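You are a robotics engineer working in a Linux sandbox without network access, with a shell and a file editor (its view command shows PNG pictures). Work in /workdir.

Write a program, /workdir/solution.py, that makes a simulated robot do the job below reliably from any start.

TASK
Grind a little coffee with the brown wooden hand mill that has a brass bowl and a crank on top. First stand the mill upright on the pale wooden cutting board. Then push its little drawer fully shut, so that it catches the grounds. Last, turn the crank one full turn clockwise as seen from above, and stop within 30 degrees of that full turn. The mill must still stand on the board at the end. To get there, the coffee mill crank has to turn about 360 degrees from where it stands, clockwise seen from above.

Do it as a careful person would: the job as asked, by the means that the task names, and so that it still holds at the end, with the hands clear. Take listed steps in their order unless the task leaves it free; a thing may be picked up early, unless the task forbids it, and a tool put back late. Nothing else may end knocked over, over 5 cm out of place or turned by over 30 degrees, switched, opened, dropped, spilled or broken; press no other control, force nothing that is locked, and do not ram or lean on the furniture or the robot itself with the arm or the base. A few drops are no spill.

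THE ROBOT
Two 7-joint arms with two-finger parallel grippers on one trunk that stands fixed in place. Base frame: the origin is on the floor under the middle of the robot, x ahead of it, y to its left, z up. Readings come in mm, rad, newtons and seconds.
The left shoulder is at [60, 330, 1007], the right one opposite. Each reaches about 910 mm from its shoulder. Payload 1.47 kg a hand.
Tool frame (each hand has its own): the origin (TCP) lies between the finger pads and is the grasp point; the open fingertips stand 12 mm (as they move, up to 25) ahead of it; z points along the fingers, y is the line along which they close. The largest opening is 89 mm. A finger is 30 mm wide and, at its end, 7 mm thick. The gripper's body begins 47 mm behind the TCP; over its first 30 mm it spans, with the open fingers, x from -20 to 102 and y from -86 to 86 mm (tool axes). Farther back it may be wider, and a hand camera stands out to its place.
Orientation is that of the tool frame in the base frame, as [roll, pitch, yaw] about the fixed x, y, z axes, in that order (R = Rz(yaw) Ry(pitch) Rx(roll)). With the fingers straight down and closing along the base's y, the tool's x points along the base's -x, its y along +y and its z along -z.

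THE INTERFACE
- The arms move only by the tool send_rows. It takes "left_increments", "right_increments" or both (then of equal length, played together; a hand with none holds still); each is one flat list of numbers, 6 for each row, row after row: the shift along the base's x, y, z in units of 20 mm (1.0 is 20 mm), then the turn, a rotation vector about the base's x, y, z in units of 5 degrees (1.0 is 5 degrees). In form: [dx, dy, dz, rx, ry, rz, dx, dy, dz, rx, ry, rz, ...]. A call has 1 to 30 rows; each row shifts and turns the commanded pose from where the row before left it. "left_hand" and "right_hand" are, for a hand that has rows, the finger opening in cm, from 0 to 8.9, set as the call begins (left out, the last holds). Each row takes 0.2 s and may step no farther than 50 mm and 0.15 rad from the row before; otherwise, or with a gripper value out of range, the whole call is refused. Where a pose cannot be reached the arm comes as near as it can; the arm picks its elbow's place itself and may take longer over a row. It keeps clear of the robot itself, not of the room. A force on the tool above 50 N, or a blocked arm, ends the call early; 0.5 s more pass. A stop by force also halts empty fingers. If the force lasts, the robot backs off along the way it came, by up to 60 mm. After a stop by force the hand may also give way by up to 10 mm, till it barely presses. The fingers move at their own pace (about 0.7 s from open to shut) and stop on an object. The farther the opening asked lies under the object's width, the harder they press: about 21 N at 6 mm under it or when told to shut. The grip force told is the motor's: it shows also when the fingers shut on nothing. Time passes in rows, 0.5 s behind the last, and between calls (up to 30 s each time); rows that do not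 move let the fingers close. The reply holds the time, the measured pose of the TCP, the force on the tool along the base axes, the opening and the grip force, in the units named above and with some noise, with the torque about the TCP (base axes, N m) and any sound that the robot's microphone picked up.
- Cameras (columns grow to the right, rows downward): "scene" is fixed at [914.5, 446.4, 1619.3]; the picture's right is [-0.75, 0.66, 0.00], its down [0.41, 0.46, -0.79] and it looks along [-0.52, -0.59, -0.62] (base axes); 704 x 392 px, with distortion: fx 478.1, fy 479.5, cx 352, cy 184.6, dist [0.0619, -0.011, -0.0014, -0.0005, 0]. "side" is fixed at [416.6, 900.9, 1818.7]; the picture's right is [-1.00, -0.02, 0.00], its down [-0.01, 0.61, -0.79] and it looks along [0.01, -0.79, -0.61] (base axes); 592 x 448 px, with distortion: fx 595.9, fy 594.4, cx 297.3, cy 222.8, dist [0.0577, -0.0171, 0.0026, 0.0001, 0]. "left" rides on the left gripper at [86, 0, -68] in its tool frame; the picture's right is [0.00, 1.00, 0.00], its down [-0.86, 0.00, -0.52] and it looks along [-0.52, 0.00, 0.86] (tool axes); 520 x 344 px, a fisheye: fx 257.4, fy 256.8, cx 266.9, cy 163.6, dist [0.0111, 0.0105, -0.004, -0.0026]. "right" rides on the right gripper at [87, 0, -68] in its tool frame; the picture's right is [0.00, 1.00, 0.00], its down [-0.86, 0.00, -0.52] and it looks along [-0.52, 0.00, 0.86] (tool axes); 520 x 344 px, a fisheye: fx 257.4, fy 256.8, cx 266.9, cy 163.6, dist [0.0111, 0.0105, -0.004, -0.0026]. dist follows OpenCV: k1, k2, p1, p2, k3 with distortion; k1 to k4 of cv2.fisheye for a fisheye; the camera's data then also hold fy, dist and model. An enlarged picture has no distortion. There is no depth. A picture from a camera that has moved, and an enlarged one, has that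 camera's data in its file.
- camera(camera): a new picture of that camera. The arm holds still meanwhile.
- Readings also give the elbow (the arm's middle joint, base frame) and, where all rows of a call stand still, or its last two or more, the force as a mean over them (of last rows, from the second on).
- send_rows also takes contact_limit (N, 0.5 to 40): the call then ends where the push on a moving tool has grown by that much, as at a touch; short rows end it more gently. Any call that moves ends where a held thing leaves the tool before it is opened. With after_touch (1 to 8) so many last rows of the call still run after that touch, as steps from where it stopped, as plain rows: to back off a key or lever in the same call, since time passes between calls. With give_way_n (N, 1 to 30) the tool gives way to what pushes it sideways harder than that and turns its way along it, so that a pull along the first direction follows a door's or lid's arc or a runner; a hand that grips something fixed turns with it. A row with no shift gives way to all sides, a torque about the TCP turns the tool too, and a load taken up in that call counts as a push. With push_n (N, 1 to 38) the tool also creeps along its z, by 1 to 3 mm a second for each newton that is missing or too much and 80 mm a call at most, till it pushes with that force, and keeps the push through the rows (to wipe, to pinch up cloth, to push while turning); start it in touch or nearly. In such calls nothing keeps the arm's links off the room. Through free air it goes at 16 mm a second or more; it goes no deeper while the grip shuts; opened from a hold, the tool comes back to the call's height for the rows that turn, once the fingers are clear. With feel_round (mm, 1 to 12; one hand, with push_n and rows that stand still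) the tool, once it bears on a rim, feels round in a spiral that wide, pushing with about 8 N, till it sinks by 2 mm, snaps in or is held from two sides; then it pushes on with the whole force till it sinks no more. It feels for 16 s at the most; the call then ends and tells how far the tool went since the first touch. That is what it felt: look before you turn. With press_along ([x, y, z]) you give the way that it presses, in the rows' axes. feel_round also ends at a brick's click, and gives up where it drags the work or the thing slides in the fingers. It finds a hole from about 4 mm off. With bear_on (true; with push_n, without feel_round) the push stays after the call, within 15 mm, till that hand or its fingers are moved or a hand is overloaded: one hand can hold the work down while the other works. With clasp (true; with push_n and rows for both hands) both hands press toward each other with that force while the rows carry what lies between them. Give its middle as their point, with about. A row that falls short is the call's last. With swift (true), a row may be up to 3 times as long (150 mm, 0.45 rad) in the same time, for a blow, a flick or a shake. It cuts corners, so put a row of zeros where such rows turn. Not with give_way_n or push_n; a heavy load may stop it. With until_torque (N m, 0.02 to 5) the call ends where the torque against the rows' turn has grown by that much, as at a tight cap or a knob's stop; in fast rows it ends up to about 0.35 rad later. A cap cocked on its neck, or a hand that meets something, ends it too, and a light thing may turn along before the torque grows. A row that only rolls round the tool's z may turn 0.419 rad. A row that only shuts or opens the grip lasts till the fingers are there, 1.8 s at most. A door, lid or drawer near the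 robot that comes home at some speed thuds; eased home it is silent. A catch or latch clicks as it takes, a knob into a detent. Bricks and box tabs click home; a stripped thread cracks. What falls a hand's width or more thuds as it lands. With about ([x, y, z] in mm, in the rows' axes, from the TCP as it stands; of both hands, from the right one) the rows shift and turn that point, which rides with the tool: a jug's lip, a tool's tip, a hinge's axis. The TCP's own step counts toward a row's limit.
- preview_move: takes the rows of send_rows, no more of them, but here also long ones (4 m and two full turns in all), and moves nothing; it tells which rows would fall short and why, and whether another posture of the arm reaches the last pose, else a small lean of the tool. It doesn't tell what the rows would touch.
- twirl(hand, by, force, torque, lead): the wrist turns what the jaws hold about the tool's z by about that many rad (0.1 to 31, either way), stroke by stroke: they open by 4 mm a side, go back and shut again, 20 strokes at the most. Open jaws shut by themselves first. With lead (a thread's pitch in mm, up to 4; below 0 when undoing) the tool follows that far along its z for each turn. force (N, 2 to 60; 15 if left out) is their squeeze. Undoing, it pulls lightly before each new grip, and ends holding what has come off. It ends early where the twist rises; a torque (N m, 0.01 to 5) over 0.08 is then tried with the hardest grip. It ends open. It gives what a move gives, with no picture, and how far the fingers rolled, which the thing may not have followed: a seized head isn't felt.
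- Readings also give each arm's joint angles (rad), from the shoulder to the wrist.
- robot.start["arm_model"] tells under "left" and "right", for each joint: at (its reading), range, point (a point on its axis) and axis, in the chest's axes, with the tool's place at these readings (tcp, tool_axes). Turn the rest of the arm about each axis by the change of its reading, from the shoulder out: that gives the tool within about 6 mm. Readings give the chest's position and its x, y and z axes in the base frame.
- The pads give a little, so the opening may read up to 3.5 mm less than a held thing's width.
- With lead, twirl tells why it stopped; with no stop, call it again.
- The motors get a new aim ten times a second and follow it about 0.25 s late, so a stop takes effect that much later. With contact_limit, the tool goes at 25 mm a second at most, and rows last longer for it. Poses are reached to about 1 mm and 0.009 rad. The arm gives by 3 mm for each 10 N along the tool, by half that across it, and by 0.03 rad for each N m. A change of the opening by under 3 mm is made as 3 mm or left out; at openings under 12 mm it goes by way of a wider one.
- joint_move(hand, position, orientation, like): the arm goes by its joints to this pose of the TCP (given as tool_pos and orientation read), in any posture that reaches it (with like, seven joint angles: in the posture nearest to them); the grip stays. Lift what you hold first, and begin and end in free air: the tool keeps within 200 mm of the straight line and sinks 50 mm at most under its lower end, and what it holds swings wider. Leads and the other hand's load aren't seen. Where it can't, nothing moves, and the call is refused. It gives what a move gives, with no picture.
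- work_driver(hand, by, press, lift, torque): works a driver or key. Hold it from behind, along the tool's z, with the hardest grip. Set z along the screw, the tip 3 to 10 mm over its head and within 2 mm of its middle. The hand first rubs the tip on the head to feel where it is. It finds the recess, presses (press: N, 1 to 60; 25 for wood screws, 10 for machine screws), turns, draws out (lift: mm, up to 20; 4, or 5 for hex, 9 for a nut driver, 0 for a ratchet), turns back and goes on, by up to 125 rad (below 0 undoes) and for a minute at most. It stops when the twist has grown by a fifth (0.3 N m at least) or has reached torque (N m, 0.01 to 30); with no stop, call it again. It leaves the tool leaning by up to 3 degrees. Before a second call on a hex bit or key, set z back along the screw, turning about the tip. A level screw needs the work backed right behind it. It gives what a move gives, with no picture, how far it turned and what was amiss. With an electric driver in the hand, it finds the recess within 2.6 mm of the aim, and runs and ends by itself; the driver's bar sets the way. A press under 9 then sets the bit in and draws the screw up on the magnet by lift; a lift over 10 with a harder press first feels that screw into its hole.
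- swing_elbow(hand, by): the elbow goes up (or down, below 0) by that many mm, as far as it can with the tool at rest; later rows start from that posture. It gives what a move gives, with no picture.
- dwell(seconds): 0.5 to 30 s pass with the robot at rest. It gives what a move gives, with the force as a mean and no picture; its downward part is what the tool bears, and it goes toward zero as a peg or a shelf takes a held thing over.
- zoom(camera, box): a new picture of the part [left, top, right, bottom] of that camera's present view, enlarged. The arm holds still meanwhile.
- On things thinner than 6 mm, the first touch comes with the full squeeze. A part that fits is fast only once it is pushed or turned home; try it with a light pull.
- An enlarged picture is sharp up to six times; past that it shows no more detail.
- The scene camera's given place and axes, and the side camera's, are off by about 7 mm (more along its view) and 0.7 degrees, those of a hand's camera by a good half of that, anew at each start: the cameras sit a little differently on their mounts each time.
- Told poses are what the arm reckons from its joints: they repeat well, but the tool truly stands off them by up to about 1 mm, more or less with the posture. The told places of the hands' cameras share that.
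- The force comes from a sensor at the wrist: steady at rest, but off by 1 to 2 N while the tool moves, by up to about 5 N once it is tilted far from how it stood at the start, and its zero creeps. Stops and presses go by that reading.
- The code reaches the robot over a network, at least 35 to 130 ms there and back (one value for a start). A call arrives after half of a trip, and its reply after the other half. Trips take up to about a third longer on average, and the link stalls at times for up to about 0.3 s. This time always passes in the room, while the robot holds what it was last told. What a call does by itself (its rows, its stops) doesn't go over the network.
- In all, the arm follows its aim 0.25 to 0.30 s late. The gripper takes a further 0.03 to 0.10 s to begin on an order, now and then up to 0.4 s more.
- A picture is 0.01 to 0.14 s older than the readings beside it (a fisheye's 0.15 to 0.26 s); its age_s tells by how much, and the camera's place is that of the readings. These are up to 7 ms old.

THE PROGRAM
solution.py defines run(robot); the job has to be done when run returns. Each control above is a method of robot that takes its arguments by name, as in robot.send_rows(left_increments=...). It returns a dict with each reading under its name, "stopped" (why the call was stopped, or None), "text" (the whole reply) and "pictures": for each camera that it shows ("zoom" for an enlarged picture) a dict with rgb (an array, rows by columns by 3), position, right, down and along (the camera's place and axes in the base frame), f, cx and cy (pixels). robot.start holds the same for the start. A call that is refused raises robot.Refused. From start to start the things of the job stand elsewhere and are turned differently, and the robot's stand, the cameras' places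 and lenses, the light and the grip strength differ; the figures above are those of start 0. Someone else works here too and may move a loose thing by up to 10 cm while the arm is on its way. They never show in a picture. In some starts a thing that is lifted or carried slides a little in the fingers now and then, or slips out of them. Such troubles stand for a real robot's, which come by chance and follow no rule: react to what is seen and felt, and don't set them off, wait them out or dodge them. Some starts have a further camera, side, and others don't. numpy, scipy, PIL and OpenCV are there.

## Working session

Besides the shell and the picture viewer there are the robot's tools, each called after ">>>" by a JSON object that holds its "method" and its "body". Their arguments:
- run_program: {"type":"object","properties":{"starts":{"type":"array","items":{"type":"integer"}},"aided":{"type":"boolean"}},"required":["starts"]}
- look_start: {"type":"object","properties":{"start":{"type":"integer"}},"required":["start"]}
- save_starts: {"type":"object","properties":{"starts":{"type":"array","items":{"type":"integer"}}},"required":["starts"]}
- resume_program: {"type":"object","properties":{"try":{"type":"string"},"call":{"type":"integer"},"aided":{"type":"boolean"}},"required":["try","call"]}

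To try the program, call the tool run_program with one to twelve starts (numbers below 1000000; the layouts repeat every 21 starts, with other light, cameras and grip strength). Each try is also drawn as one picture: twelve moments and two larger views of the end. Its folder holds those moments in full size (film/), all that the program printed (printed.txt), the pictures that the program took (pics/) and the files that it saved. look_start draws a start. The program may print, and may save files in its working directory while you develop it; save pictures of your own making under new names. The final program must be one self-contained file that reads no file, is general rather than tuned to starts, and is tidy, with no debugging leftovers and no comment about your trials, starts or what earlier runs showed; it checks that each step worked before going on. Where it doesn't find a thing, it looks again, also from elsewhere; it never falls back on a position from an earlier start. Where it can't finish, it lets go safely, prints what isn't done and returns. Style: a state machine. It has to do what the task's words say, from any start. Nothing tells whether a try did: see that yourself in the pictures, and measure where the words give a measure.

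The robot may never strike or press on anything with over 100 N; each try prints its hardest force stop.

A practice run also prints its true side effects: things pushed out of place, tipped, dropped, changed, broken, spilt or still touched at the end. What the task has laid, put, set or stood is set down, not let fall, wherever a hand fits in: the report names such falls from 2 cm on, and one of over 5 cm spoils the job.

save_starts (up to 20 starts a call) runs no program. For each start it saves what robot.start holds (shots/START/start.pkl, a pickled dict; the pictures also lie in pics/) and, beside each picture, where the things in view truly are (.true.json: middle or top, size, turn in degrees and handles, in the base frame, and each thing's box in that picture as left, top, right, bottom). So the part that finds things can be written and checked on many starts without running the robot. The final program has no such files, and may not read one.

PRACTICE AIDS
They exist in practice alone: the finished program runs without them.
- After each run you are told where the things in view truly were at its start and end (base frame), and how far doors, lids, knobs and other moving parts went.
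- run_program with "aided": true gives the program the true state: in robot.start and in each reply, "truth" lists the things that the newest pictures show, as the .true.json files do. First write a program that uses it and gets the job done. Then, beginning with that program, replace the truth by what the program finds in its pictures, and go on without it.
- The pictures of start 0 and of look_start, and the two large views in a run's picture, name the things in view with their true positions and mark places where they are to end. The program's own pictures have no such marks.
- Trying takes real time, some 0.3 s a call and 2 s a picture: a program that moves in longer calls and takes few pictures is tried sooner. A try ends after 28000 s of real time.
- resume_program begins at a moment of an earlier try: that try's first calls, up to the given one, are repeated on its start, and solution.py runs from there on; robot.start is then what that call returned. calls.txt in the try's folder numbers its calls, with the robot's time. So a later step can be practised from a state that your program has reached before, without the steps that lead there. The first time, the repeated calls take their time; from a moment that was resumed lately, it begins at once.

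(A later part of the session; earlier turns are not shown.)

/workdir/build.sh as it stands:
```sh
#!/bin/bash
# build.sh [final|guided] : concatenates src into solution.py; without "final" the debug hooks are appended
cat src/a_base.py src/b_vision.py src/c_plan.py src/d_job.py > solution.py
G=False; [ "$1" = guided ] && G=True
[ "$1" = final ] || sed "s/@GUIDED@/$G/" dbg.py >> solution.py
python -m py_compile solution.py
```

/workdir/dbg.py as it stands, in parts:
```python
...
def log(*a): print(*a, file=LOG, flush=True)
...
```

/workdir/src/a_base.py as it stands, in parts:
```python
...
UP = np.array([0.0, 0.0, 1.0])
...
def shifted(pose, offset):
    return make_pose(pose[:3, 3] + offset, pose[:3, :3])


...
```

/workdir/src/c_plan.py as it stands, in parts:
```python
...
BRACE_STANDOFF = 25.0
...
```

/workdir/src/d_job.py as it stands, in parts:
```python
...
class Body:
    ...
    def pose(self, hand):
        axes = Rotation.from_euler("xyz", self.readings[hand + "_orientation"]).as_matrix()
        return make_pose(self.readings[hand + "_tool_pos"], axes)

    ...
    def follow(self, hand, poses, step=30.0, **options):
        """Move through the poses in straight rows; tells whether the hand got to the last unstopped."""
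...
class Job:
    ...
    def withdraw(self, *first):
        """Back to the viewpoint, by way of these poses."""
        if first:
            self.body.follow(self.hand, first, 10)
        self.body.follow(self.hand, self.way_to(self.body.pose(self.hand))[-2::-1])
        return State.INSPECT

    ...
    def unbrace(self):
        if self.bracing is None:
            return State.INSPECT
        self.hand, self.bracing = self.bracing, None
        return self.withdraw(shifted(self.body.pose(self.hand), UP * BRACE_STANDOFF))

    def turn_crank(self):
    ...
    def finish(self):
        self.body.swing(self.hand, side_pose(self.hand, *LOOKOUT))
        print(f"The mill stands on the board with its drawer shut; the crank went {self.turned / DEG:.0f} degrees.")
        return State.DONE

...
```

View /workdir/runs/012_start0/film.png

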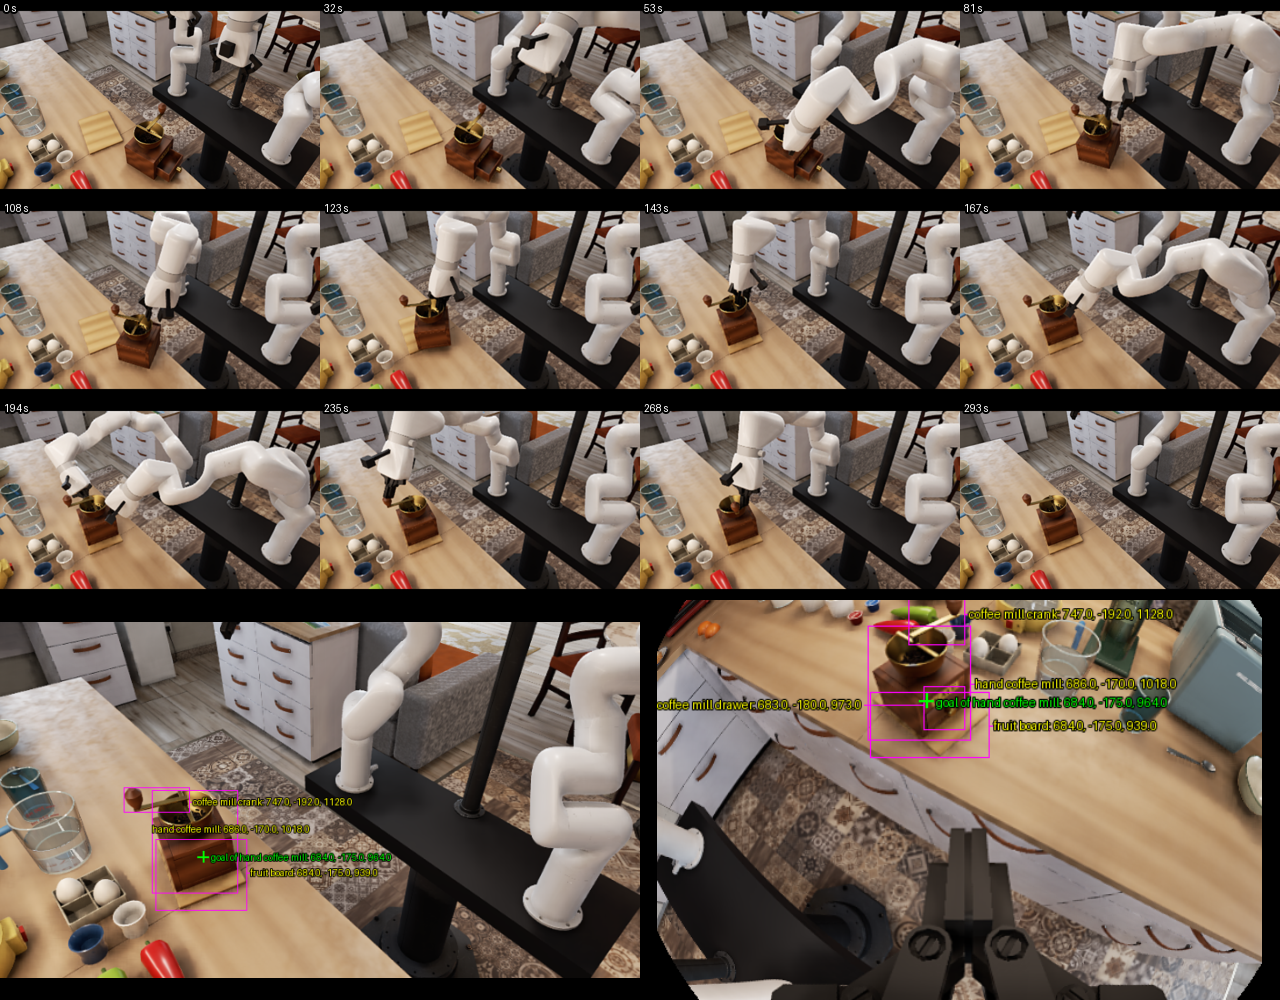

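```bash
cd /workdir && cut -c1-175 runs/012_start0/log.txt | grep -v "DECIDE\|joint" | sed 's/ q \[[^]]*\]*//' | sed -n 5,110p
```

```text
 plan left cost 16.8 bearing 210 lean -20 low goal [619.  15. 935.] yaw -60
 look2 confirm [ 613.    68.   934.7 -165.5    0.    50.1   -0.4] err [-2.  -0.  -0.3 -0.5  0.   0.1 -0.4] [0.61] 
  #8 send_ left n=3 t=36 p [ 461.8  141.  1245. ] F [ 0.1 -0.3  0.2] Fo [ 0.5 -1.8  2.1] w 31.7 0.0  
  #9 send_ left n=9 t=46 p [ 653.6  111.9 1123. ] F [ 0.2  0.3 -0.2] Fo [ 0.3 -1.9  2. ] w 31.7 0.1  
 look3 confirm [ 615.    68.1  934.6 -164.6    0.    49.1   -0.2] err [-0.   0.1 -0.4  0.4  0.  -0.9 -0.2] [0.58] 
  #11 send_ left n=13 t=49 p [ 646.5  104.  1079.3] F [ 0.2 -0.3  0. ] Fo [ 0.3 -2.   2. ] w 31.7 0.0  
 look4 confirm [ 614.8   68.8  934.4 -164.3    0.    49.4    0.4] err [-0.2  0.8 -0.6  0.7  0.  -0.6  0.4] [0.59] 
LIFT left turned -1
  #13 send_ left n=3 t=51 p [ 646.4  103.1 1079.9] F [-0.7 -2.6  0.8] Fo [ 0.4 -2.   2. ] w 8.8 21.5  
  #14 send_ left n=3 t=53 p [ 646.2  103.8 1089. ] F [ 0.3  0.2 -8.6] Fo [ 0.3 -1.9  1.9] w 8.8 20.9  
CARRY left turned -1
 look6 board (array([ 685.7, -174.4]), 167) err [ 1.7  0.6 -0.1] [0.68, 0.68] NEW
 plan left cost 15.2 bearing 209 lean -20 low goal [619.  16. 935.] yaw -60
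  #17 send_ left n=30 t=68 p [ 598.3   78.  1085.3] F [ 0.1  0.2 -8.7] Fo [ 0.4 -1.8  2. ] w 8.8 21.2  
  #18 send_ left n=17 t=72 p [ 577.3   38.2 1085.9] F [ 0.1  0.5 -7.9] Fo [ 0.4 -1.8  2.1] w 8.8 20.8  
CARRY left turned -1
 look8 board (array([ 685.7, -174.4]), 167) err [ 1.7  0.6 -0.1] [0.82] same
SET_DOWN left turned -1
  #21 send_ left n=1 t=74 p [ 579.2   37.8 1085.6] F [ 0.1  0.  -8.3] Fo [ 0.6 -1.9  2.1] w 8.8 20.9  
  #22 send_ left n=9 t=76 p [ 578.9   37.7 1080.9] F [ 1.3  0.1 -1.7] Fo [ 0.6 -2.1  2.3] w 8.3 20.5  
LET_GO left turned -1
  #23 send_ left n=3 t=79 p [ 578.7   37.8 1081. ] F [0.1 0.2 0.2] Fo [ 0.6 -2.   2.2] w 32.0 0.1  
  #24 send_ left n=5 t=80 p [ 569.    43.3 1121.8] F [ 0.  -0.1 -0.3] Fo [ 0.7 -1.9  2.1] w 32.0 0.0  
  #25 send_ left n=16 t=85 p [ 471.8   98.4 1245. ] F [-0.2 -0.3 -0.3] Fo [ 0.4 -1.9  2.1] w 32.0 0.2  
INSPECT left turned -1
 look9 find [618.8  17.4 934.8 -59.8   0.   47.5  -1. ] err [-2.2  0.4 -0.2  0.2  0.  -2.6 -0.5] [0.55, 0.56] 
REACH left turned -2
 plan right cost 4.9 bearing 210 lean 0 high goal [ 686. -174.  944.] yaw -13
 look10 confirm [622.   17.3 934.7 -60.3   0.   49.1  -2. ] err [ 1.   0.3 -0.3 -0.3  0.  -1.  -1.5] [0.85] 
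  #30 send_ right n=3 t=99 p [ 474.6  -73.2 1244.9] F [ 0.8 -1.5  1.4] Fo [ 0.2 -0.1 -0.2] w 31.7 0.1  
  #31 send_ right n=9 t=108 p [ 570.2   47.4 1120.5] F [-0.4 -0.4  0.9] Fo [ 0.   0.  -0.1] w 32.0 0.0  
 look11 confirm [621.2  17.4 934.4 -59.6   0.   47.3   0.1] err [ 0.2  0.4 -0.6  0.4  0.  -2.8  0.6] [0.86] 
  #33 send_ right n=13 t=112 p [ 580.6   40.9 1076.3] F [-0.4 -0.2  1.1] Fo [-0.1  0.1  0. ] w 31.7 0.0  
 look12 confirm [621.1  16.3 934.3 -60.1   0.   47.4   3.6] err [ 0.1 -0.7 -0.7 -0.1  0.  -2.7  4.1] [0.9] 
LIFT right turned 3
  #35 send_ right n=3 t=114 p [ 580.9   40.6 1076.5] F [ 2.4 -0.4  2.4] Fo [-0.2 -0.1  0. ] w 7.5 20.9  
  #36 send_ right n=9 t=116 p [ 580.2   41.4 1099.9] F [-0.3  0.  -7.2] Fo [ 0.  -0.1  0. ] w 7.5 21.1  
CARRY right turned 3
 look14 held [621.5  17.5 958.3 -59.2   0.8  48.2   3.9] err [ 0.5 -1.5  0.3 -0.2 -0.2 -1.9  4.4] [0.82, 0.83, 0.56] 
 look14 board None err None [0.43, 0.15] NEW
  #39 send_ right n=20 t=123 p [ 612.4  -93.6 1096.8] F [-0.3  0.1 -6.7] Fo [-0.3  0.1  0.2] w 7.5 21.1  
CARRY right turned 3
 look16 held [658.  -96.  955.2 -32.3   0.3  47.1   1.9] err [-0.  -0.   0.2 -0.3  0.3 -3.   2.4] [0.85, 0.84, 0.49] 
 look16 board None err None [0.44, 0.22] NEW
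  #42 send_ right n=14 t=128 p [ 643.2 -187.2 1096.9] F [ 0.1 -0.5 -7.2] Fo [-0.2  0.   0.2] w 7.5 20.8  
CARRY right turned 3
 look18 held [ 686.5 -174.6  954.1  -12.9    0.3   48.3   -7.2] err [-0.5 -0.6 -0.9  0.1  0.3 -1.8 -6.7] [0.81, 0.81, 0.53] 
 look18 board (array([ 684.3, -170.9]), 167) err [0.3 4.1 0.1] [0.42, 0.54] NEW
 plan right cost 1.9 bearing 210 lean 0 high goal [ 684. -171.  944.] yaw -13
  #45 send_ right n=17 t=135 p [ 640.3 -183.2 1097.7] F [ 0.1 -0.6 -7.3] Fo [-0.2  0.1  0.3] w 7.5 20.8  
CARRY right turned 3
 look20 held [ 683.5 -170.7  954.8  -12.8    0.4   48.2   -6.6] err [-0.5  0.3 -1.2  0.2  0.4 -1.9 -6.1] [0.81, 0.81, 0.55] 
 look20 board None err None [0.47, 0.45] NEW
SET_DOWN right turned 3
  #48 send_ right n=2 t=138 p [ 640.  -183.3 1092.1] F [ 0.1 -0.6 -7.5] Fo [ 0.  -0.2  0.4] w 7.5 20.8  
  #49 send_ right n=18 t=141 p [ 640.3 -183.5 1085.7] F [ 1.2 -0.2 -2.3] Fo [-0.3  0.   0.6] w 7.5 20.9 stopped in row 14 (right hand): 
  follow False, rest [ -0.3   0.2 -11.3] [-0.1  0.  -0. ]
LET_GO right turned 3
  #50 send_ right n=3 t=143 p [ 640.4 -183.5 1085.8] F [ 0.1 -0.5  0.9] Fo [-0.1  0.   0.6] w 32.5 0.1  
  #51 send_ right n=5 t=145 p [ 628.7 -187.2 1128.8] F [ 0.1 -0.6  1. ] Fo [-0.1 -0.1  0.5] w 32.5 0.1  
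  #52 send_ right n=15 t=148 p [ 520.4 -212.2 1244.3] F [ 0.3 -1.2  2. ] Fo [0.  0.1 0.1] w 32.5 0.0  
INSPECT right turned 3
 look21 find [ 685.1 -171.1  943.9  -12.6    0.    48.8   -0.6] err [ 0.1 -0.1 -0.1  0.4  0.  -1.3 -0.1] [0.7, 0.7] 
 look21 board (array([ 684.3, -170.9]), 167) err [0.3 4.1 0.1] [0.79] same
BRACE right turned -2
 look22 confirm [ 683.2 -169.1  943.8  -13.     0.    46.9    0.3] err [-1.8  1.9 -0.2  0.   0.  -3.2  0.8] [0.7] 
  #57 send_ left n=3 t=159 p [ 552.8  -65.1 1244.9] F [-0.2 -0.4  0. ] Fo [ 0.4 -1.8  2.3] w 0.0 16.6  
  #58 send_ left n=13 t=167 p [ 644.4 -108.  1088.1] F [-0.2  0.   0.2] Fo [ 0.6 -2.1  2.3] w 0.0 16.5  
 look23 confirm [ 683.5 -171.6  943.6  -13.5    0.    46.9    4.9] err [-1.5 -0.6 -0.4 -0.5  0.  -3.2  5.4] [0.59] 
  #60 send_ left n=19 t=172 p [ 645.5 -109.9 1061.5] F [-0.4 -0.4  0.8] Fo [ 0.6 -2.   2.4] w 0.0 16.3 stopped in row 19 (left hand): the force
  follow False, rest [ 0.4 -0.2 -7.6] [ 0.4  0.1 -0.1]
  #61 send_ left n=8 t=174 p [ 645.4 -109.6 1061.1] F [-4.6  2.9 20. ] Fo [ 0.5 -2.   2.2] w 0.0 17.2  
SHUT_DRAWER right turned 4
  #62 send_ right n=3 t=176 p [ 400.4 -429.4 1290.4] F [ 0.6 -2.1  2.3] Fo [-4.5  2.9 20.1] w 0.0 15.1  
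  #63 send_ right n=15 t=194 p [ 645.9 -337.9  984.5] F [ 0.8 -1.4 -0.1] Fo [-4.   2.6 20. ] w 0.0 15.7  
 look24 confirm [ 684.8 -169.9  943.5  -13.3    0.    49.9    4.9] err [-0.2  1.1 -0.5 -0.3  0.  -0.2  5.4] [0.77] 
  #65 send_ right n=16 t=198 p [ 661.6 -282.6  985. ] F [-0.4 -5.3 -0.9] Fo [-4.   2.9 20.1] w 0.0 15.5  
  #66 send_ right n=18 t=202 p [ 664.2 -273.7  985.6] F [ 1.4 -2.9 -0.3] Fo [-2.9  2.4 19.9] w 0.0 15.7 stopped in row 18 (right hand): 
  follow False, rest [ 1.   8.1 -0.4] [0.1 0.4 0.2]
  #67 send_ right n=4 t=204 p [ 654.  -309.5  985.1] F [ 1.  -1.2 -0.3] Fo [-3.   2.6 19.9] w 0.0 15.8  
 look25 confirm [ 685.8 -167.9  943.6  -11.9    0.     1.1    4.9] err [-0.2  2.1 -0.4  0.1  0.   1.1  5.4] [0.86] 
  #69 send_ right n=15 t=208 p [ 400.  -429.9 1289.2] F [ 0.6 -2.5  2.2] Fo [-3.6  3.4 20.1] w 0.0 15.3  
UNBRACE right turned 4
  #70 send_ left n=3 t=209 p [ 645.  -109.9 1063.7] F [0.3 0.2 0.1] Fo [ 0.6 -1.8  2.3] w 0.0 16.4  
  follow False, rest [ 1.2  0.4 22.1] [-1.1 -1.3  0.1]
  #71 send_ left n=13 t=212 p [ 554.2  -61.8 1244.9] F [0.  0.1 0. ] Fo [ 0.5 -1.9  2.3] w 0.0 17.0  
INSPECT left turned 4
 look26 find [ 684.3 -169.2  943.9  -12.4    0.     1.1   -0. ] err [-1.7  0.8 -0.1 -0.4  0.   1.1  0.5] [0.56, 0.55] 
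 look26 board (array([ 682.3, -173.7]), 167) err [-1.7  1.3  0.1] [0.69, 0.7] NEW
TURN_CRANK left turned -1
INSPECT right turned -1
 look27 find [ 686.9 -170.2  943.8  -12.4    0.     0.1   -0.8] err [ 0.9 -0.2 -0.2 -0.4  0.   0.1 -0.3] [0.72, 0.72] 
 look27 board (array([ 682.3, -173.7]), 167) err [-1.7  1.3  0.1] [0.81] same
TURN_CRANK right turned -2
  #76 send_ right n=3 t=223 p [ 520.7 -212.  1245.3] F [ 0.1 -1.4  2.2] Fo [-0.3  0.   0.4] w 0.0 14.9  
  #77 send_ right n=9 t=235 p [ 753.7 -150.4 1194.3] F [ 0.2 -1.   1.7] Fo [-0.3  0.   0.3] w 0.0 15.6  
 look28 confirm [ 686.  -170.2  943.8  -11.9    0.     0.1    0.5] err [-0.  -0.2 -0.2  0.1  0.   0.1  1. ] [0.84] 
  #79 send_ right n=10 t=238 p [ 753.9 -151.4 1149.8] F [ 0.2 -0.9  1.9] Fo [-0.5 -0.1  0.4] w 0.0 14.6  
  #80 send_ right n=29 t=244 p [ 696.6 -247.  1148.7] F [ 0.5 -0.6  1.4] Fo [-0.2  0.   0.4] w 0.0 15.4  
 look30 find [ 687.  -170.5  943.2  -12.4    0.     0.9   93.3] err [ 0.  -0.5 -0.8  0.6  0.   0.9  2. ] [0.59, 0.58] 
  #83 send_ right n=30 t=254 p [ 605.5 -184.8 1148.7] F [ 0.5 -1.2  1.1] Fo [-0.2  0.   0.5] w 0.0 15.2  
  #84 send_ right n=3 t=255 p [ 604.8 -174.7 1148.9] F [ 0.4 -1.7  1.4] Fo [-0.2 -0.1  0.5] w 0.0 15.1  
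 look32 find [ 686.5 -169.9  943.4  -12.1    0.     6.  -173.5] err [-0.5  0.1 -0.6  0.9  0.   6.   0.5] [0.59, 0.6, 0.54, 0.54, 0.6] 
  #87 send_ right n=30 t=268 p [ 671.   -94.4 1149.2] F [-0.4 -1.1  0.9] Fo [-0.1 -0.1  0.6] w 0.0 15.1  
  #88 send_ right n=1 t=268 p [ 675.   -93.5 1147.9] F [ 0.  -0.7  1.3] Fo [-0.1 -0.1  0.6] w 0.0 15.5  
 look34 find [ 685.3 -171.   943.8  -12.7    0.     6.   -84.5] err [-0.7 -1.  -0.2  1.3  0.   6.   0.5] [0.59, 0.58] 
```

```bash
cd /workdir && ls runs/012_start0; sed -n '60,62p;66p;70,71p' runs/012_start0/calls.txt | cut -c1-600; grep -n -A3 UNBRACE runs/012_start1/log.txt | cut -c1-220; grep -B1 -A7 "^SHUT_DRAWER" runs/012_start1/log.txt | cut -c1-220
```

```text
calls.txt
film
film.png
log.txt
looks.pkl
pics
printed.txt
solution.py
60 171.8 s send_rows
61 174.0 s send_rows
62 176.4 s send_rows
66 202.2 s send_rows
70 209.0 s send_rows
71 212.5 s send_rows
63:UNBRACE right turned 5
64-  #45 send_ left n=3 t=126 p [ 665.9 -108.7 1062.8] F [ 0.  -0.3 -1.1] Fo [-0.1  0.3 -0.6] w 0.0 18.8 q [0.5 0.6 0.1 1.2 0.7 0.9 0.4]  
65-  follow False, rest [ 1.   0.6 22.1] [-1.1 -1.6 -0. ]
66-  #46 send_ left n=12 t=129 p [ 556.2  -73.8 1245.4] F [ 0.  -0.3 -0.6] Fo [ 0.   0.1 -0.8] w 0.0 19.3 q [ 0.6  0.1  0.1  1.4 -0.   0.9 -0. ]  
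  #36 send_ left n=8 t=92 p [ 666.1 -108.1 1060. ] F [-2.8  2.4 19.7] Fo [-0.3  0.4 -0.4] w 0.0 18.7 q [0.5 0.6 0.1 1.2 0.7 0.9 0.3]  
SHUT_DRAWER right turned 5
  #37 send_ right n=3 t=94 p [ 399.8 -430.  1290.2] F [ 0.1  0.4 -0.9] Fo [-2.7  2.4 19.6] w 0.0 22.6 q [-0.8 -0.6 -0.   2.   0.9  1.5 -1.3]  
  #38 send_ right n=14 t=111 p [ 586.5 -324.8  989.5] F [ 0.1  0.3 -1.1] Fo [-1.9  1.8 19.5] w 0.0 22.7 q [-0.7  0.   0.5  2.1  0.7  0.9 -0.8]  
 look14 confirm [ 685.4 -182.2  943.4  -31.9    0.    48.8    4.3] err [ 1.4  0.8 -0.6 -0.9  0.  -1.2  4.3] [0.82] 
  #40 send_ right n=17 t=115 p [ 621.7 -275.1  989.2] F [-1.7 -3.1 -1.5] Fo [-2.1  1.9 19.4] w 0.0 22.6 q [-0.6  0.1  0.5  2.   0.6  0.8 -0.7]  
  #41 send_ right n=17 t=119 p [ 629.3 -267.2  988.9] F [-0.3 -2.3 -1.8] Fo [-1.1  1.8 19.4] w 0.0 22.5 q [-0.6  0.2  0.5  2.   0.6  0.8 -0.6] stopped in row 17 (right hand): the force on the tool changed by as mu 
  follow False, rest [0.7 6.3 0. ] [-0.1 -0.5  0.5]
  #42 send_ right n=5 t=121 p [ 604.2 -298.   988.8] F [-0.1  0.1 -1.2] Fo [-0.8  1.7 19.1] w 0.0 22.9 q [-0.6  0.1  0.5  2.   0.7  0.9 -0.8]  
```

```bash
cd /workdir && python - <<'E'
p='src/d_job.py'; s=open(p).read()
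s=s.replace('''        return self.withdraw(shifted(self.body.pose(self.hand), UP * BRACE_STANDOFF))
''','''        above = shifted(self.body.pose(self.hand), UP * BRACE_STANDOFF)
        self.body.follow(self.hand, [above], 10)    # this much is used up in taking the push off
        return self.withdraw(above)
''')
open(p,'w').write(s)
E
./build.sh guided
```

```text
(no output)
```

>>> {"method": "run_program", "body": {"starts": [2,3,4,5,6,8,9,10,11,12], "aided": true}}

```text
start 2: the program ran to its end; ended at 257 s after 96 calls; force stops 0; side effects: none; picture: runs/013_start2/film.png
truly, at the start (base frame, mm): hand coffee mill middle [659.0, 4.0, 1009.0], turned -122.0 degrees; fruit board middle [731.0, -205.0, 939.0], turned 4.0 degrees; coffee mill drawer middle [608.0, 36.0, 964.0], slid to 50.0 (shut 0.0, open 70.0); coffee mill crank middle [624.0, -51.0, 1119.0], turned to -0.0 degrees (shut 0.0, open 360.0)
truly, at the end (base frame, mm): hand coffee mill middle [733.0, -200.0, 1018.0], turned -88.0 degrees; fruit board middle [731.0, -205.0, 939.0], turned 4.0 degrees; coffee mill drawer middle [723.0, -200.0, 973.0], slid to 0.0 (shut 0.0, open 70.0); coffee mill crank middle [736.0, -265.0, 1128.0], turned to 359.8 degrees (shut 0.0, open 360.0)
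truly, parts that move: coffee mill drawer slides from 0 (shut) to 70 (open) mm: 50 at the start, -0 to 50.1 on the way, 0 at the end; coffee mill crank turns from 0 (shut) to 360 (open) degrees: -0 at the start, -0 to 359.8 on the way, 359.8 at the end; pepper roaster switch turns from -8 (shut) to 8 (open) degrees: -8 at the start, -8 to -8 on the way, -8 at the end; dishcloth drawer slides from 0 (shut) to 377 (open) mm: 0 at the start, 0 to 0 on the way, 0 at the end; egg cooker switch turns from -8 (shut) to 8 (open) degrees: -8 at the start, -8 to -8 on the way, -8 at the end; soda maker sealing collar slides from 0 (shut) to 8 (open) mm: 0.2 at the start, 0.2 to 0.2 on the way, 0.2 at the end; soda maker gas button slides from 0 (shut) to 2 (open) mm: -0 at the start, -0 to -0 on the way, -0 at the end
The mill stands on the board with its drawer shut; the crank went 359 degrees.
SU RE LI RE LI errboard16 noboard18 BR SH TU TU err32 | overhang -2.5

start 3: the program ran to its end; ended at 202 s after 72 calls; force stops 0; side effects: none; picture: runs/013_start3/film.png
truly, at the start (base frame, mm): hand coffee mill middle [708.0, 94.0, 1009.0], turned -93.0 degrees; fruit board middle [639.0, -110.0, 939.0], turned -169.0 degrees; coffee mill drawer middle [648.0, 97.0, 964.0], slid to 50.0 (shut 0.0, open 70.0); coffee mill crank middle [704.0, 29.0, 1119.0], turned to -0.0 degrees (shut 0.0, open 360.0)
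truly, at the end (base frame, mm): hand coffee mill middle [643.0, -110.0, 1018.0], turned -80.0 degrees; fruit board middle [639.0, -111.0, 939.0], turned -169.0 degrees; coffee mill drawer middle [633.0, -112.0, 973.0], slid to 0.0 (shut 0.0, open 70.0); coffee mill crank middle [656.0, -174.0, 1128.0], turned to 359.2 degrees (shut 0.0, open 360.0)
truly, parts that move: coffee mill drawer slides from 0 (shut) to 70 (open) mm: 50 at the start, -0 to 50 on the way, 0 at the end; coffee mill crank turns from 0 (shut) to 360 (open) degrees: -0 at the start, -1.7 to 359.2 on the way, 359.2 at the end; pepper roaster switch turns from -8 (shut) to 8 (open) degrees: -8 at the start, -8 to -8 on the way, -8 at the end; dishcloth drawer slides from 0 (shut) to 377 (open) mm: 0 at the start, 0 to 0 on the way, 0 at the end; egg cooker switch turns from -8 (shut) to 8 (open) degrees: -8 at the start, -8 to -8 on the way, -8 at the end; soda maker sealing collar slides from 0 (shut) to 8 (open) mm: 0.2 at the start, 0.2 to 0.2 on the way, 0.2 at the end
The mill stands on the board with its drawer shut; the crank went 359 degrees.
SU RE LI BR SH TU TU | overhang 0.1

start 4: the program ran to its end; ended at 247 s after 85 calls; force stops 0; side effects: none; picture: runs/013_start4/film.png
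truly, at the start (base frame, mm): hand coffee mill middle [620.0, 249.0, 1009.0], turned -107.0 degrees; fruit board middle [603.0, -14.0, 939.0], turned 74.0 degrees; coffee mill drawer middle [562.0, 267.0, 964.0], slid to 50.0 (shut 0.0, open 70.0); coffee mill crank middle [601.0, 187.0, 1119.0], turned to -0.0 degrees (shut 0.0, open 360.0)
truly, at the end (base frame, mm): hand coffee mill middle [601.0, -14.0, 1018.0], turned -109.0 degrees; fruit board middle [603.0, -14.0, 939.0], turned 74.0 degrees; coffee mill drawer middle [591.0, -11.0, 973.0], slid to 0.0 (shut 0.0, open 70.0); coffee mill crank middle [580.0, -76.0, 1128.0], turned to 359.5 degrees (shut 0.0, open 360.0)
truly, parts that move: coffee mill drawer slides from 0 (shut) to 70 (open) mm: 50 at the start, -0 to 50.1 on the way, 0 at the end; coffee mill crank turns from 0 (shut) to 360 (open) degrees: -0 at the start, -0.2 to 359.5 on the way, 359.5 at the end; dishcloth drawer slides from 0 (shut) to 377 (open) mm: 0 at the start, 0 to 0 on the way, 0 at the end; pepper roaster switch turns from -8 (shut) to 8 (open) degrees: -8 at the start, -8 to -8 on the way, -8 at the end; egg cooker switch turns from -8 (shut) to 8 (open) degrees: -8 at the start, -8 to -8 on the way, -8 at the end
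The mill stands on the board with its drawer shut; the crank went 358 degrees.
SU RE LI boardmoved boardmoved boardmoved boardmoved boardmoved noboard20 BR SH TU | overhang -0.5

start 5: the program ran to its end; ended at 263 s after 94 calls; force stops 0; side effects: none; picture: runs/013_start5/film.png
truly, at the start (base frame, mm): hand coffee mill middle [662.0, 220.0, 1009.0], turned 27.0 degrees; fruit board middle [702.0, -139.0, 939.0], turned 172.0 degrees; coffee mill drawer middle [689.0, 166.0, 964.0], slid to 50.0 (shut 0.0, open 70.0); coffee mill crank middle [720.0, 249.0, 1119.0], turned to -0.0 degrees (shut 0.0, open 360.0)
truly, at the end (base frame, mm): hand coffee mill middle [698.0, -139.0, 1018.0], turned -8.0 degrees; fruit board middle [702.0, -139.0, 939.0], turned 172.0 degrees; coffee mill drawer middle [696.0, -149.0, 973.0], slid to 0.0 (shut 0.0, open 70.0); coffee mill crank middle [761.0, -155.0, 1128.0], turned to 366.9 degrees (shut 0.0, open 360.0)
truly, parts that move: coffee mill drawer slides from 0 (shut) to 70 (open) mm: 50 at the start, -0 to 50 on the way, 0 at the end; coffee mill crank turns from 0 (shut) to 360 (open) degrees: -0 at the start, -0.1 to 366.9 on the way, 366.9 at the end; dishcloth drawer slides from 0 (shut) to 377 (open) mm: 0 at the start, 0 to 0 on the way, 0 at the end; pepper roaster switch turns from -8 (shut) to 8 (open) degrees: -8 at the start, -8 to -8 on the way, -8 at the end; egg cooker switch turns from -8 (shut) to 8 (open) degrees: -8 at the start, -8 to -8 on the way, -8 at the end; soda maker sealing collar slides from 0 (shut) to 8 (open) mm: 0.2 at the start, 0.2 to 0.2 on the way, 0.2 at the end
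The mill stands on the board with its drawer shut; the crank went 364 degrees.
SU RE LI errboard6 RE LI errboard14 boardmoved boardmoved BR SH TU TU | overhang -1.7

start 6: the program ran to its end; ended at 354 s after 121 calls; force stops 0; side effects: none; picture: runs/013_start6/film.png
truly, at the start (base frame, mm): hand coffee mill middle [780.0, 215.0, 1009.0], turned -50.0 degrees; fruit board middle [710.0, -33.0, 939.0], turned 18.0 degrees; coffee mill drawer middle [734.0, 177.0, 964.0], slid to 50.0 (shut 0.0, open 70.0); coffee mill crank middle [821.0, 165.0, 1119.0], turned to -0.0 degrees (shut 0.0, open 360.0)
truly, at the end (base frame, mm): hand coffee mill middle [709.0, -30.0, 1018.0], turned -75.0 degrees; fruit board middle [710.0, -33.0, 939.0], turned 18.0 degrees; coffee mill drawer middle [699.0, -32.0, 973.0], slid to 0.0 (shut 0.0, open 70.0); coffee mill crank middle [725.0, -93.0, 1128.0], turned to 360.7 degrees (shut 0.0, open 360.0)
truly, parts that move: coffee mill drawer slides from 0 (shut) to 70 (open) mm: 50 at the start, -0 to 50 on the way, 0 at the end; coffee mill crank turns from 0 (shut) to 360 (open) degrees: -0 at the start, -0 to 360.7 on the way, 360.7 at the end; pepper roaster switch turns from -8 (shut) to 8 (open) degrees: -8 at the start, -8 to -8 on the way, -8 at the end; dishcloth drawer slides from 0 (shut) to 377 (open) mm: 0 at the start, 0 to 0 on the way, 0 at the end; egg cooker switch turns from -8 (shut) to 8 (open) degrees: -8 at the start, -8 to -8 on the way, -8 at the end
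The mill stands on the board with its drawer shut; the crank went 364 degrees.
SU RE LI tilt6 boardmoved boardmoved BR SH TU RE LI TU TU TU TU TU TU | overhang -1.2

start 8: the program ran to its end; ended at 208 s after 73 calls; force stops 0; side effects: none; picture: runs/013_start8/film.png
truly, at the start (base frame, mm): hand coffee mill middle [707.0, 188.0, 1009.0], turned -7.0 degrees; fruit board middle [647.0, -141.0, 939.0], turned -82.0 degrees; coffee mill drawer middle [699.0, 128.0, 964.0], slid to 50.0 (shut 0.0, open 70.0); coffee mill crank middle [772.0, 180.0, 1119.0], turned to -0.0 degrees (shut 0.0, open 360.0)
truly, at the end (base frame, mm): hand coffee mill middle [642.0, -137.0, 1018.0], turned 7.0 degrees; fruit board middle [647.0, -141.0, 939.0], turned -82.0 degrees; coffee mill drawer middle [643.0, -147.0, 973.0], slid to 0.0 (shut 0.0, open 70.0); coffee mill crank middle [707.0, -132.0, 1128.0], turned to 362.6 degrees (shut 0.0, open 360.0)
truly, parts that move: coffee mill drawer slides from 0 (shut) to 70 (open) mm: 50 at the start, -0 to 50 on the way, 0 at the end; coffee mill crank turns from 0 (shut) to 360 (open) degrees: -0 at the start, -0.1 to 362.6 on the way, 362.6 at the end; pepper roaster switch turns from -8 (shut) to 8 (open) degrees: -8 at the start, -8 to -8 on the way, -8 at the end; milk frother start button slides from 0 (shut) to 2 (open) mm: -0 at the start, -0 to -0 on the way, -0 at the end; dishcloth drawer slides from 0 (shut) to 377 (open) mm: 0 at the start, 0 to 0 on the way, 0 at the end; egg cooker switch turns from -8 (shut) to 8 (open) degrees: -8 at the start, -8 to -8 on the way, -8 at the end
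The mill stands on the board with its drawer shut; the crank went 363 degrees.
SU RE LI tilt3 BR SH TU TU err26 | overhang 0.4

start 9: the program ran to its end; ended at 285 s after 102 calls; force stops 0; side effects: none; picture: runs/013_start9/film.png
truly, at the start (base frame, mm): hand coffee mill middle [626.0, 29.0, 1009.0], turned -164.0 degrees; fruit board middle [664.0, -227.0, 939.0], turned 172.0 degrees; coffee mill drawer middle [610.0, 87.0, 964.0], slid to 50.0 (shut 0.0, open 70.0); coffee mill crank middle [563.0, 12.0, 1119.0], turned to -0.0 degrees (shut 0.0, open 360.0)
truly, at the end (base frame, mm): hand coffee mill middle [663.0, -227.0, 1018.0], turned -11.0 degrees; fruit board middle [664.0, -227.0, 939.0], turned 171.0 degrees; coffee mill drawer middle [661.0, -237.0, 973.0], slid to 0.0 (shut 0.0, open 70.0); coffee mill crank middle [726.0, -244.0, 1128.0], turned to 364.6 degrees (shut 0.0, open 360.0)
truly, parts that move: coffee mill drawer slides from 0 (shut) to 70 (open) mm: 50 at the start, -0 to 50.1 on the way, 0 at the end; coffee mill crank turns from 0 (shut) to 360 (open) degrees: -0 at the start, -1.2 to 364.6 on the way, 364.6 at the end; pepper roaster switch turns from -8 (shut) to 8 (open) degrees: -8 at the start, -8 to -8 on the way, -8 at the end; dishcloth drawer slides from 0 (shut) to 377 (open) mm: 0 at the start, 0 to 0 on the way, 0 at the end; egg cooker switch turns from -8 (shut) to 8 (open) degrees: -8 at the start, -8 to -8 on the way, -8 at the end; picnic drawer slides from 0 (shut) to 377 (open) mm: 0 at the start, 0 to 0 on the way, 0 at the end; soda maker sealing collar slides from 0 (shut) to 8 (open) mm: 0.2 at the start, 0.2 to 0.2 on the way, 0.2 at the end
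The mill stands on the board with its drawer shut; the crank went 364 degrees.
SU RE LI boardmoved RE LI errboard16 boardmoved boardmoved BR SH no28 TU TU boardmoved | overhang -2.0

start 10: the program ran to its end; ended at 213 s after 76 calls; force stops 0; side effects: none; picture: runs/013_start10/film.png
truly, at the start (base frame, mm): hand coffee mill middle [711.0, 196.0, 1009.0], turned -54.0 degrees; fruit board middle [653.0, -129.0, 939.0], turned 7.0 degrees; coffee mill drawer middle [662.0, 161.0, 964.0], slid to 50.0 (shut 0.0, open 70.0); coffee mill crank middle [749.0, 143.0, 1119.0], turned to -0.0 degrees (shut 0.0, open 360.0)
truly, at the end (base frame, mm): hand coffee mill middle [656.0, -128.0, 1018.0], turned -82.0 degrees; fruit board middle [653.0, -129.0, 939.0], turned 7.0 degrees; coffee mill drawer middle [646.0, -129.0, 973.0], slid to 0.0 (shut 0.0, open 70.0); coffee mill crank middle [667.0, -192.0, 1128.0], turned to 359.5 degrees (shut 0.0, open 360.0)
truly, parts that move: coffee mill drawer slides from 0 (shut) to 70 (open) mm: 50 at the start, -0 to 50 on the way, 0 at the end; coffee mill crank turns from 0 (shut) to 360 (open) degrees: -0 at the start, -0.1 to 359.5 on the way, 359.5 at the end; dishcloth drawer slides from 0 (shut) to 377 (open) mm: 0 at the start, 0 to 0 on the way, 0 at the end; pepper roaster switch turns from -8 (shut) to 8 (open) degrees: -8 at the start, -8 to -8 on the way, -8 at the end; egg cooker switch turns from -8 (shut) to 8 (open) degrees: -8 at the start, -8 to -8 on the way, -8 at the end
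The mill stands on the board with its drawer shut; the crank went 360 degrees.
SU RE LI BR SH TU TU | overhang -0.4

start 11: the program ran to its end; ended at 204 s after 71 calls; force stops 0; side effects: none; picture: runs/013_start11/film.png
truly, at the start (base frame, mm): hand coffee mill middle [613.0, 212.0, 1009.0], turned -52.0 degrees; fruit board middle [642.0, -133.0, 939.0], turned -168.0 degrees; coffee mill drawer middle [565.0, 175.0, 964.0], slid to 50.0 (shut 0.0, open 70.0); coffee mill crank middle [653.0, 160.0, 1119.0], turned to -0.0 degrees (shut 0.0, open 360.0)
truly, at the end (base frame, mm): hand coffee mill middle [638.0, -116.0, 1018.0], turned 6.0 degrees; fruit board middle [642.0, -133.0, 939.0], turned -168.0 degrees; coffee mill drawer middle [639.0, -126.0, 973.0], slid to 0.0 (shut 0.0, open 70.0); coffee mill crank middle [703.0, -108.0, 1128.0], turned to 358.0 degrees (shut 0.0, open 360.0)
truly, parts that move: coffee mill drawer slides from 0 (shut) to 70 (open) mm: 50 at the start, -0 to 50 on the way, 0 at the end; coffee mill crank turns from 0 (shut) to 360 (open) degrees: -0 at the start, -0.1 to 358 on the way, 358 at the end; dishcloth drawer slides from 0 (shut) to 377 (open) mm: 0 at the start, 0 to 0 on the way, 0 at the end; pepper roaster switch turns from -8 (shut) to 8 (open) degrees: -8 at the start, -8 to -8 on the way, -8 at the end; egg cooker switch turns from -8 (shut) to 8 (open) degrees: -8 at the start, -8 to -8 on the way, -8 at the end; picnic drawer slides from 0 (shut) to 377 (open) mm: 0 at the start, 0 to 0 on the way, 0 at the end
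The mill stands on the board with its drawer shut; the crank went 359 degrees.
SU RE LI tilt3 boardmoved tilt3 BR SH TU | overhang 2.2

start 12: the program ran to its end; ended at 263 s after 90 calls; force stops 0; side effects: none; picture: runs/013_start12/film.png
truly, at the start (base frame, mm): hand coffee mill middle [683.0, 305.0, 1009.0], turned -159.0 degrees; fruit board middle [679.0, -65.0, 939.0], turned -164.0 degrees; coffee mill drawer middle [661.0, 361.0, 964.0], slid to 50.0 (shut 0.0, open 70.0); coffee mill crank middle [622.0, 281.0, 1119.0], turned to -0.0 degrees (shut 0.0, open 360.0)
truly, at the end (base frame, mm): hand coffee mill middle [683.0, -64.0, 1018.0], turned -80.0 degrees; fruit board middle [680.0, -65.0, 939.0], turned -164.0 degrees; coffee mill drawer middle [673.0, -65.0, 973.0], slid to 0.0 (shut 0.0, open 70.0); coffee mill crank middle [690.0, -128.0, 1128.0], turned to 364.0 degrees (shut 0.0, open 360.0)
truly, parts that move: coffee mill drawer slides from 0 (shut) to 70 (open) mm: 50 at the start, -0 to 50.1 on the way, 0 at the end; coffee mill crank turns from 0 (shut) to 360 (open) degrees: -0 at the start, -0.2 to 364 on the way, 364 at the end; pepper roaster switch turns from -8 (shut) to 8 (open) degrees: -8 at the start, -8 to -8 on the way, -8 at the end; milk frother start button slides from 0 (shut) to 2 (open) mm: -0 at the start, -0 to -0 on the way, -0 at the end; dishcloth drawer slides from 0 (shut) to 377 (open) mm: 0 at the start, 0 to 0 on the way, 0 at the end; egg cooker switch turns from -8 (shut) to 8 (open) degrees: -8 at the start, -8 to -8 on the way, -8 at the end
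The mill stands on the board with its drawer shut; the crank went 364 degrees.
SU RE LI boardmoved boardmoved RE LI BR SH err25 TU | overhang 5.3
```

```bash
cd /workdir
cat > lg.sh <<'E'
#!/bin/bash
# lg.sh RUN PATTERN N : N log lines from the first match on, shortened
grep -v "DECIDE" $1/log.txt | sed -n "/$2/,\$p" | sed 's/ q \[[^]]*\]//; s/ Fo \[[^]]*\]//; s/  */ /g; s/\[ /[/g; s/stopped in row \([0-9]*\).*/STOP\1/; s/array//' | head -${3:-40} | cut -c1-170
E
chmod +x lg.sh; ./lg.sh runs/013_start6 TURN_CRANK 75
```

```text
TURN_CRANK left turned 3
 #53 send_ left n=3 t=153 p [564.9 50.7 1244. ] F [0.4 -1.2 1.1] w 0.0 22.5 
 #54 send_ left n=9 t=164 p [767.8 -70.2 1193.1] F [0.7 -1.4 1.2] w 0.0 22.7 
 look21 confirm [713.9 -31.4 943.8 -71.9 0. 0.8 -0.6] err [-0.1 0.6 -0.2 0.1 0. 0.8 -0.6] [0.69] 
 #56 send_ left n=10 t=167 p [767.8 -68.9 1147.9] F [0.3 -1.2 1.3] w 0.0 22.9 
 #57 send_ left n=30 t=174 p [664.9 -92.1 1150.6] F [2.8 -0.4 2.2] w 0.0 23.1 
 #58 send_ left n=4 t=175 p [651.3 -82.5 1149.8] F [0.4 -1.6 1.4] w 0.0 22.9 
 look23 find [722.5 -41.4 944.2 -81.1 0. 1.4 89.8] err [-0.5 0.6 0.2 -0.1 0. 1.4 1. ] [0.41, 0.46, 0.73, 0.77, 0.74] 
 #61 send_ left n=8 t=184 p [664.7 -95.8 1193.2] F [0.3 -1.4 0.7] w 0.0 23.0 
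 #62 send_ left n=7 t=186 p [576. 41.3 1246.1] F [0.6 -1.1 0.6] w 0.0 22.4 
INSPECT left turned 94
 look24 find [723.2 -42.2 943.9 -81.9 0. 2.4 88.4] err [0.2 -0.2 -0.1 -0.9 0. 2.4 -1.1] [0.74, 0.75] 
 look24 board (([711.1, -33.1]), 18) err [1.1 -0.1 -0.2] [0.97] same
REACH left turned 92
 plan left cost 15.5 bearing 180 lean -20 high goal [711. -33. 944.] yaw -72
 look25 confirm [722. -42.2 943.8 -81. 0. 0.4 89.4] err [-1. -0.2 -0.2 -0. 0. 0.4 -0.1] [0.77] 
 #65 send_ left n=3 t=198 p [576.1 40.9 1246.2] F [0.8 -1.1 0.8] w 32.0 0.1 
 #66 send_ left n=8 t=206 p [709.8 15.9 1132.5] F [-0.2 -1.2 1. ] w 32.0 0.0 
 look26 confirm [722.7 -43. 943.6 -80.9 0. 0.4 84.7] err [-0.3 -1. -0.4 0.1 0. 0.4 -4.8] [0.86] 
 #68 send_ left n=13 t=209 p [712.9 3.8 1088.8] F [-0.1 -0.9 0.8] w 32.0 0.1 
 look27 confirm [722. -42.5 943.5 -81.1 0. 0.4 84.3] err [-1. -0.5 -0.5 -0.1 0. 0.4 -5.2] [0.9] 
LIFT left turned 88
 #70 send_ left n=3 t=211 p [712.7 3.6 1088.8] F [1.2 -1.8 2.5] w 9.2 27.5 
 #71 send_ left n=6 t=213 p [713. 4.3 1104.3] F [-0.1 -1. -7.5] w 8.2 27.9 
CARRY left turned 88
 look29 held [724.7 -45.9 959.7 -79.3 2.2 0.4 83.8] err [0.7 -2.9 0.7 0.7 0.2 0.4 -5.9] [0.88, 0.88, 0.88] 
 look29 board (([711.1, -33.1]), 18) err [1.1 -0.1 -0.2] [0.76] same
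 #74 send_ left n=18 t=218 p [695.6 9.5 1101.1] F [0.3 -0.5 -7.7] w 8.2 28.0 
CARRY left turned 88
 look31 held [711.7 -33.8 954.7 -72. 0.2 0.4 83.8] err [-0.3 -0.8 -1.3 -0. 0.2 0.4 -5.9] [0.87, 0.88, 0.88] 
 look31 board (([711.1, -33.1]), 18) err [1.1 -0.1 -0.2] [0.8] same
SET_DOWN left turned 88
 #77 send_ left n=2 t=219 p [694.9 10.8 1096.8] F [0. -0.8 -8.1] w 8.2 27.6 
 #78 send_ left n=19 t=223 p [694.4 10.3 1088.9] F [0.7 -1.4 -2.1] w 8.2 27.9 STOP16
 follow False, rest [0.5 0.5 -10.5] [0. 0. 0.]
LET_GO left turned 88
 #79 send_ left n=3 t=226 p [694.4 10.4 1087.7] F [0.1 -0.9 0.7] w 32.3 0.0 
 #80 send_ left n=5 t=228 p [690.8 21.8 1130.6] F [-0.1 -1. 0.5] w 32.3 0.1 
 #81 send_ left n=9 t=230 p [562.7 49.6 1245.6] F [0.1 -1.1 1.1] w 32.3 0.1 
INSPECT left turned 88
 look32 find [710.8 -32.6 943.8 -72.2 0. 0.6 89. ] err [-0.2 -0.6 -0.2 -0.2 0. 0.6 -0.6] [0.76, 0.77] 
 look32 board (([711.1, -33.1]), 18) err [1.1 -0.1 -0.2] [0.98] same
TURN_CRANK left turned 93
 #83 send_ left n=3 t=234 p [563. 49.7 1245.4] F [0. -1.1 1. ] w 0.0 20.4 
 #84 send_ left n=7 t=242 p [644. -80.6 1212.7] F [0.1 -0.8 0.7] w 0.0 20.7 ['left hand out of reach, approached as far as the arm can: row 7 (row 7: the arm is stretched
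 follow False, rest [17.5 -12.7 -18.2] [0.1 -0. 0.2]
 #85 send_ left n=7 t=245 p [562. 50.7 1245.4] F [0.5 -1. 0.8] w 0.0 20.6 
INSPECT left turned 93
 look33 find [710.7 -32.4 943.8 -72.1 0. 0.2 89. ] err [-0.3 -0.4 -0.2 -0.1 0. 0.2 -0.6] [0.73, 0.77] 
 look33 board (([711.1, -33.1]), 18) err [1.1 -0.1 -0.2] [1.0] same
TURN_CRANK left turned 93
 #87 send_ left n=3 t=248 p [562.3 50.3 1244.9] F [0.5 -0.8 1. ] w 0.0 20.9 
 #88 send_ left n=7 t=255 p [641.5 -79. 1216.9] F [-0.3 -0.7 0.7] w 0.0 20.7 ['left hand out of reach, approached as far as the arm can: row 6 (row 6: the arm is stretche
 follow False, rest [19.9 -14.1 -22.4] [0.1 -0. 0. ]
 #89 send_ left n=7 t=258 p [562.3 50.1 1244.7] F [0.2 -1.2 1.5] w 0.0 20.5 
INSPECT left turned 93
 look34 find [711.2 -32.4 943.9 -72.2 0. -0.1 88.9] err [0.2 -0.4 -0.1 -0.2 0. -0.1 -0.7] [0.81, 0.81] 
 look34 board (([711.1, -33.1]), 18) err [1.1 -0.1 -0.2] [0.93] same
TURN_CRANK left turned 93
 #91 send_ left n=3 t=261 p [562.5 49.8 1244.7] F [0.5 -1. 1.1] w 0.0 20.9 
 #92 send_ left n=7 t=268 p [644.5 -81. 1214.1] F [0.3 -0.9 1.2] w 0.0 20.8 ['left hand out of reach, approached as far as the arm can: row 7 (row 7: the arm is stretched
 follow False, rest [17.4 -12.1 -19.5] [0.2 0.2 -0.3]
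 #93 send_ left n=7 t=270 p [643.1 -80. 1215. ] F [0.2 -0.8 0.8] w 0.0 20.0 ['left hand out of reach, approached as far as the arm can: row 1 (row 1: the arm is stretched
 follow False, rest [-80.4 130.2 30. ] [-5.1 -8.4 5.7]
INSPECT left turned 93
 #94 joint left n=0 t=272 p [562.4 50.7 1244.2] F [0.4 -1.1 1.1] w 0.0 20.6 
 look35 find [710.7 -32.2 943.8 -72.2 0. 0.3 89. ] err [-0.3 -0.2 -0.2 -0.2 0. 0.3 -0.6] [0.8, 0.8] 
 look35 board (([711.1, -33.1]), 18) err [1.1 -0.1 -0.2] [1.0] same
TURN_CRANK left turned 93
 #96 send_ left n=3 t=275 p [562.7 50.4 1244.6] F [0.3 -0.8 1.4] w 0.0 20.9 
 #97 send_ left n=7 t=282 p [639.7 -77.3 1220.6] F [0. -0.7 1.1] w 0.0 20.6 ['left hand out of reach, approached as far as the arm can: row 6 (row 6: the arm is stretched
 follow False, rest [21.7 -15.5 -26.1] [-0.1 0. 0.1]
 #98 send_ left n=7 t=285 p [561.3 50.6 1244.2] F [0.1 -0.7 1.4] w 0.0 20.2 
INSPECT left turned 93
 look36 find [710.7 -32.6 943.8 -72. 0. 0.2 89.2] err [-0.3 -0.6 -0.2 -0. 0. 0.2 -0.4] [0.77, 0.77] 
```

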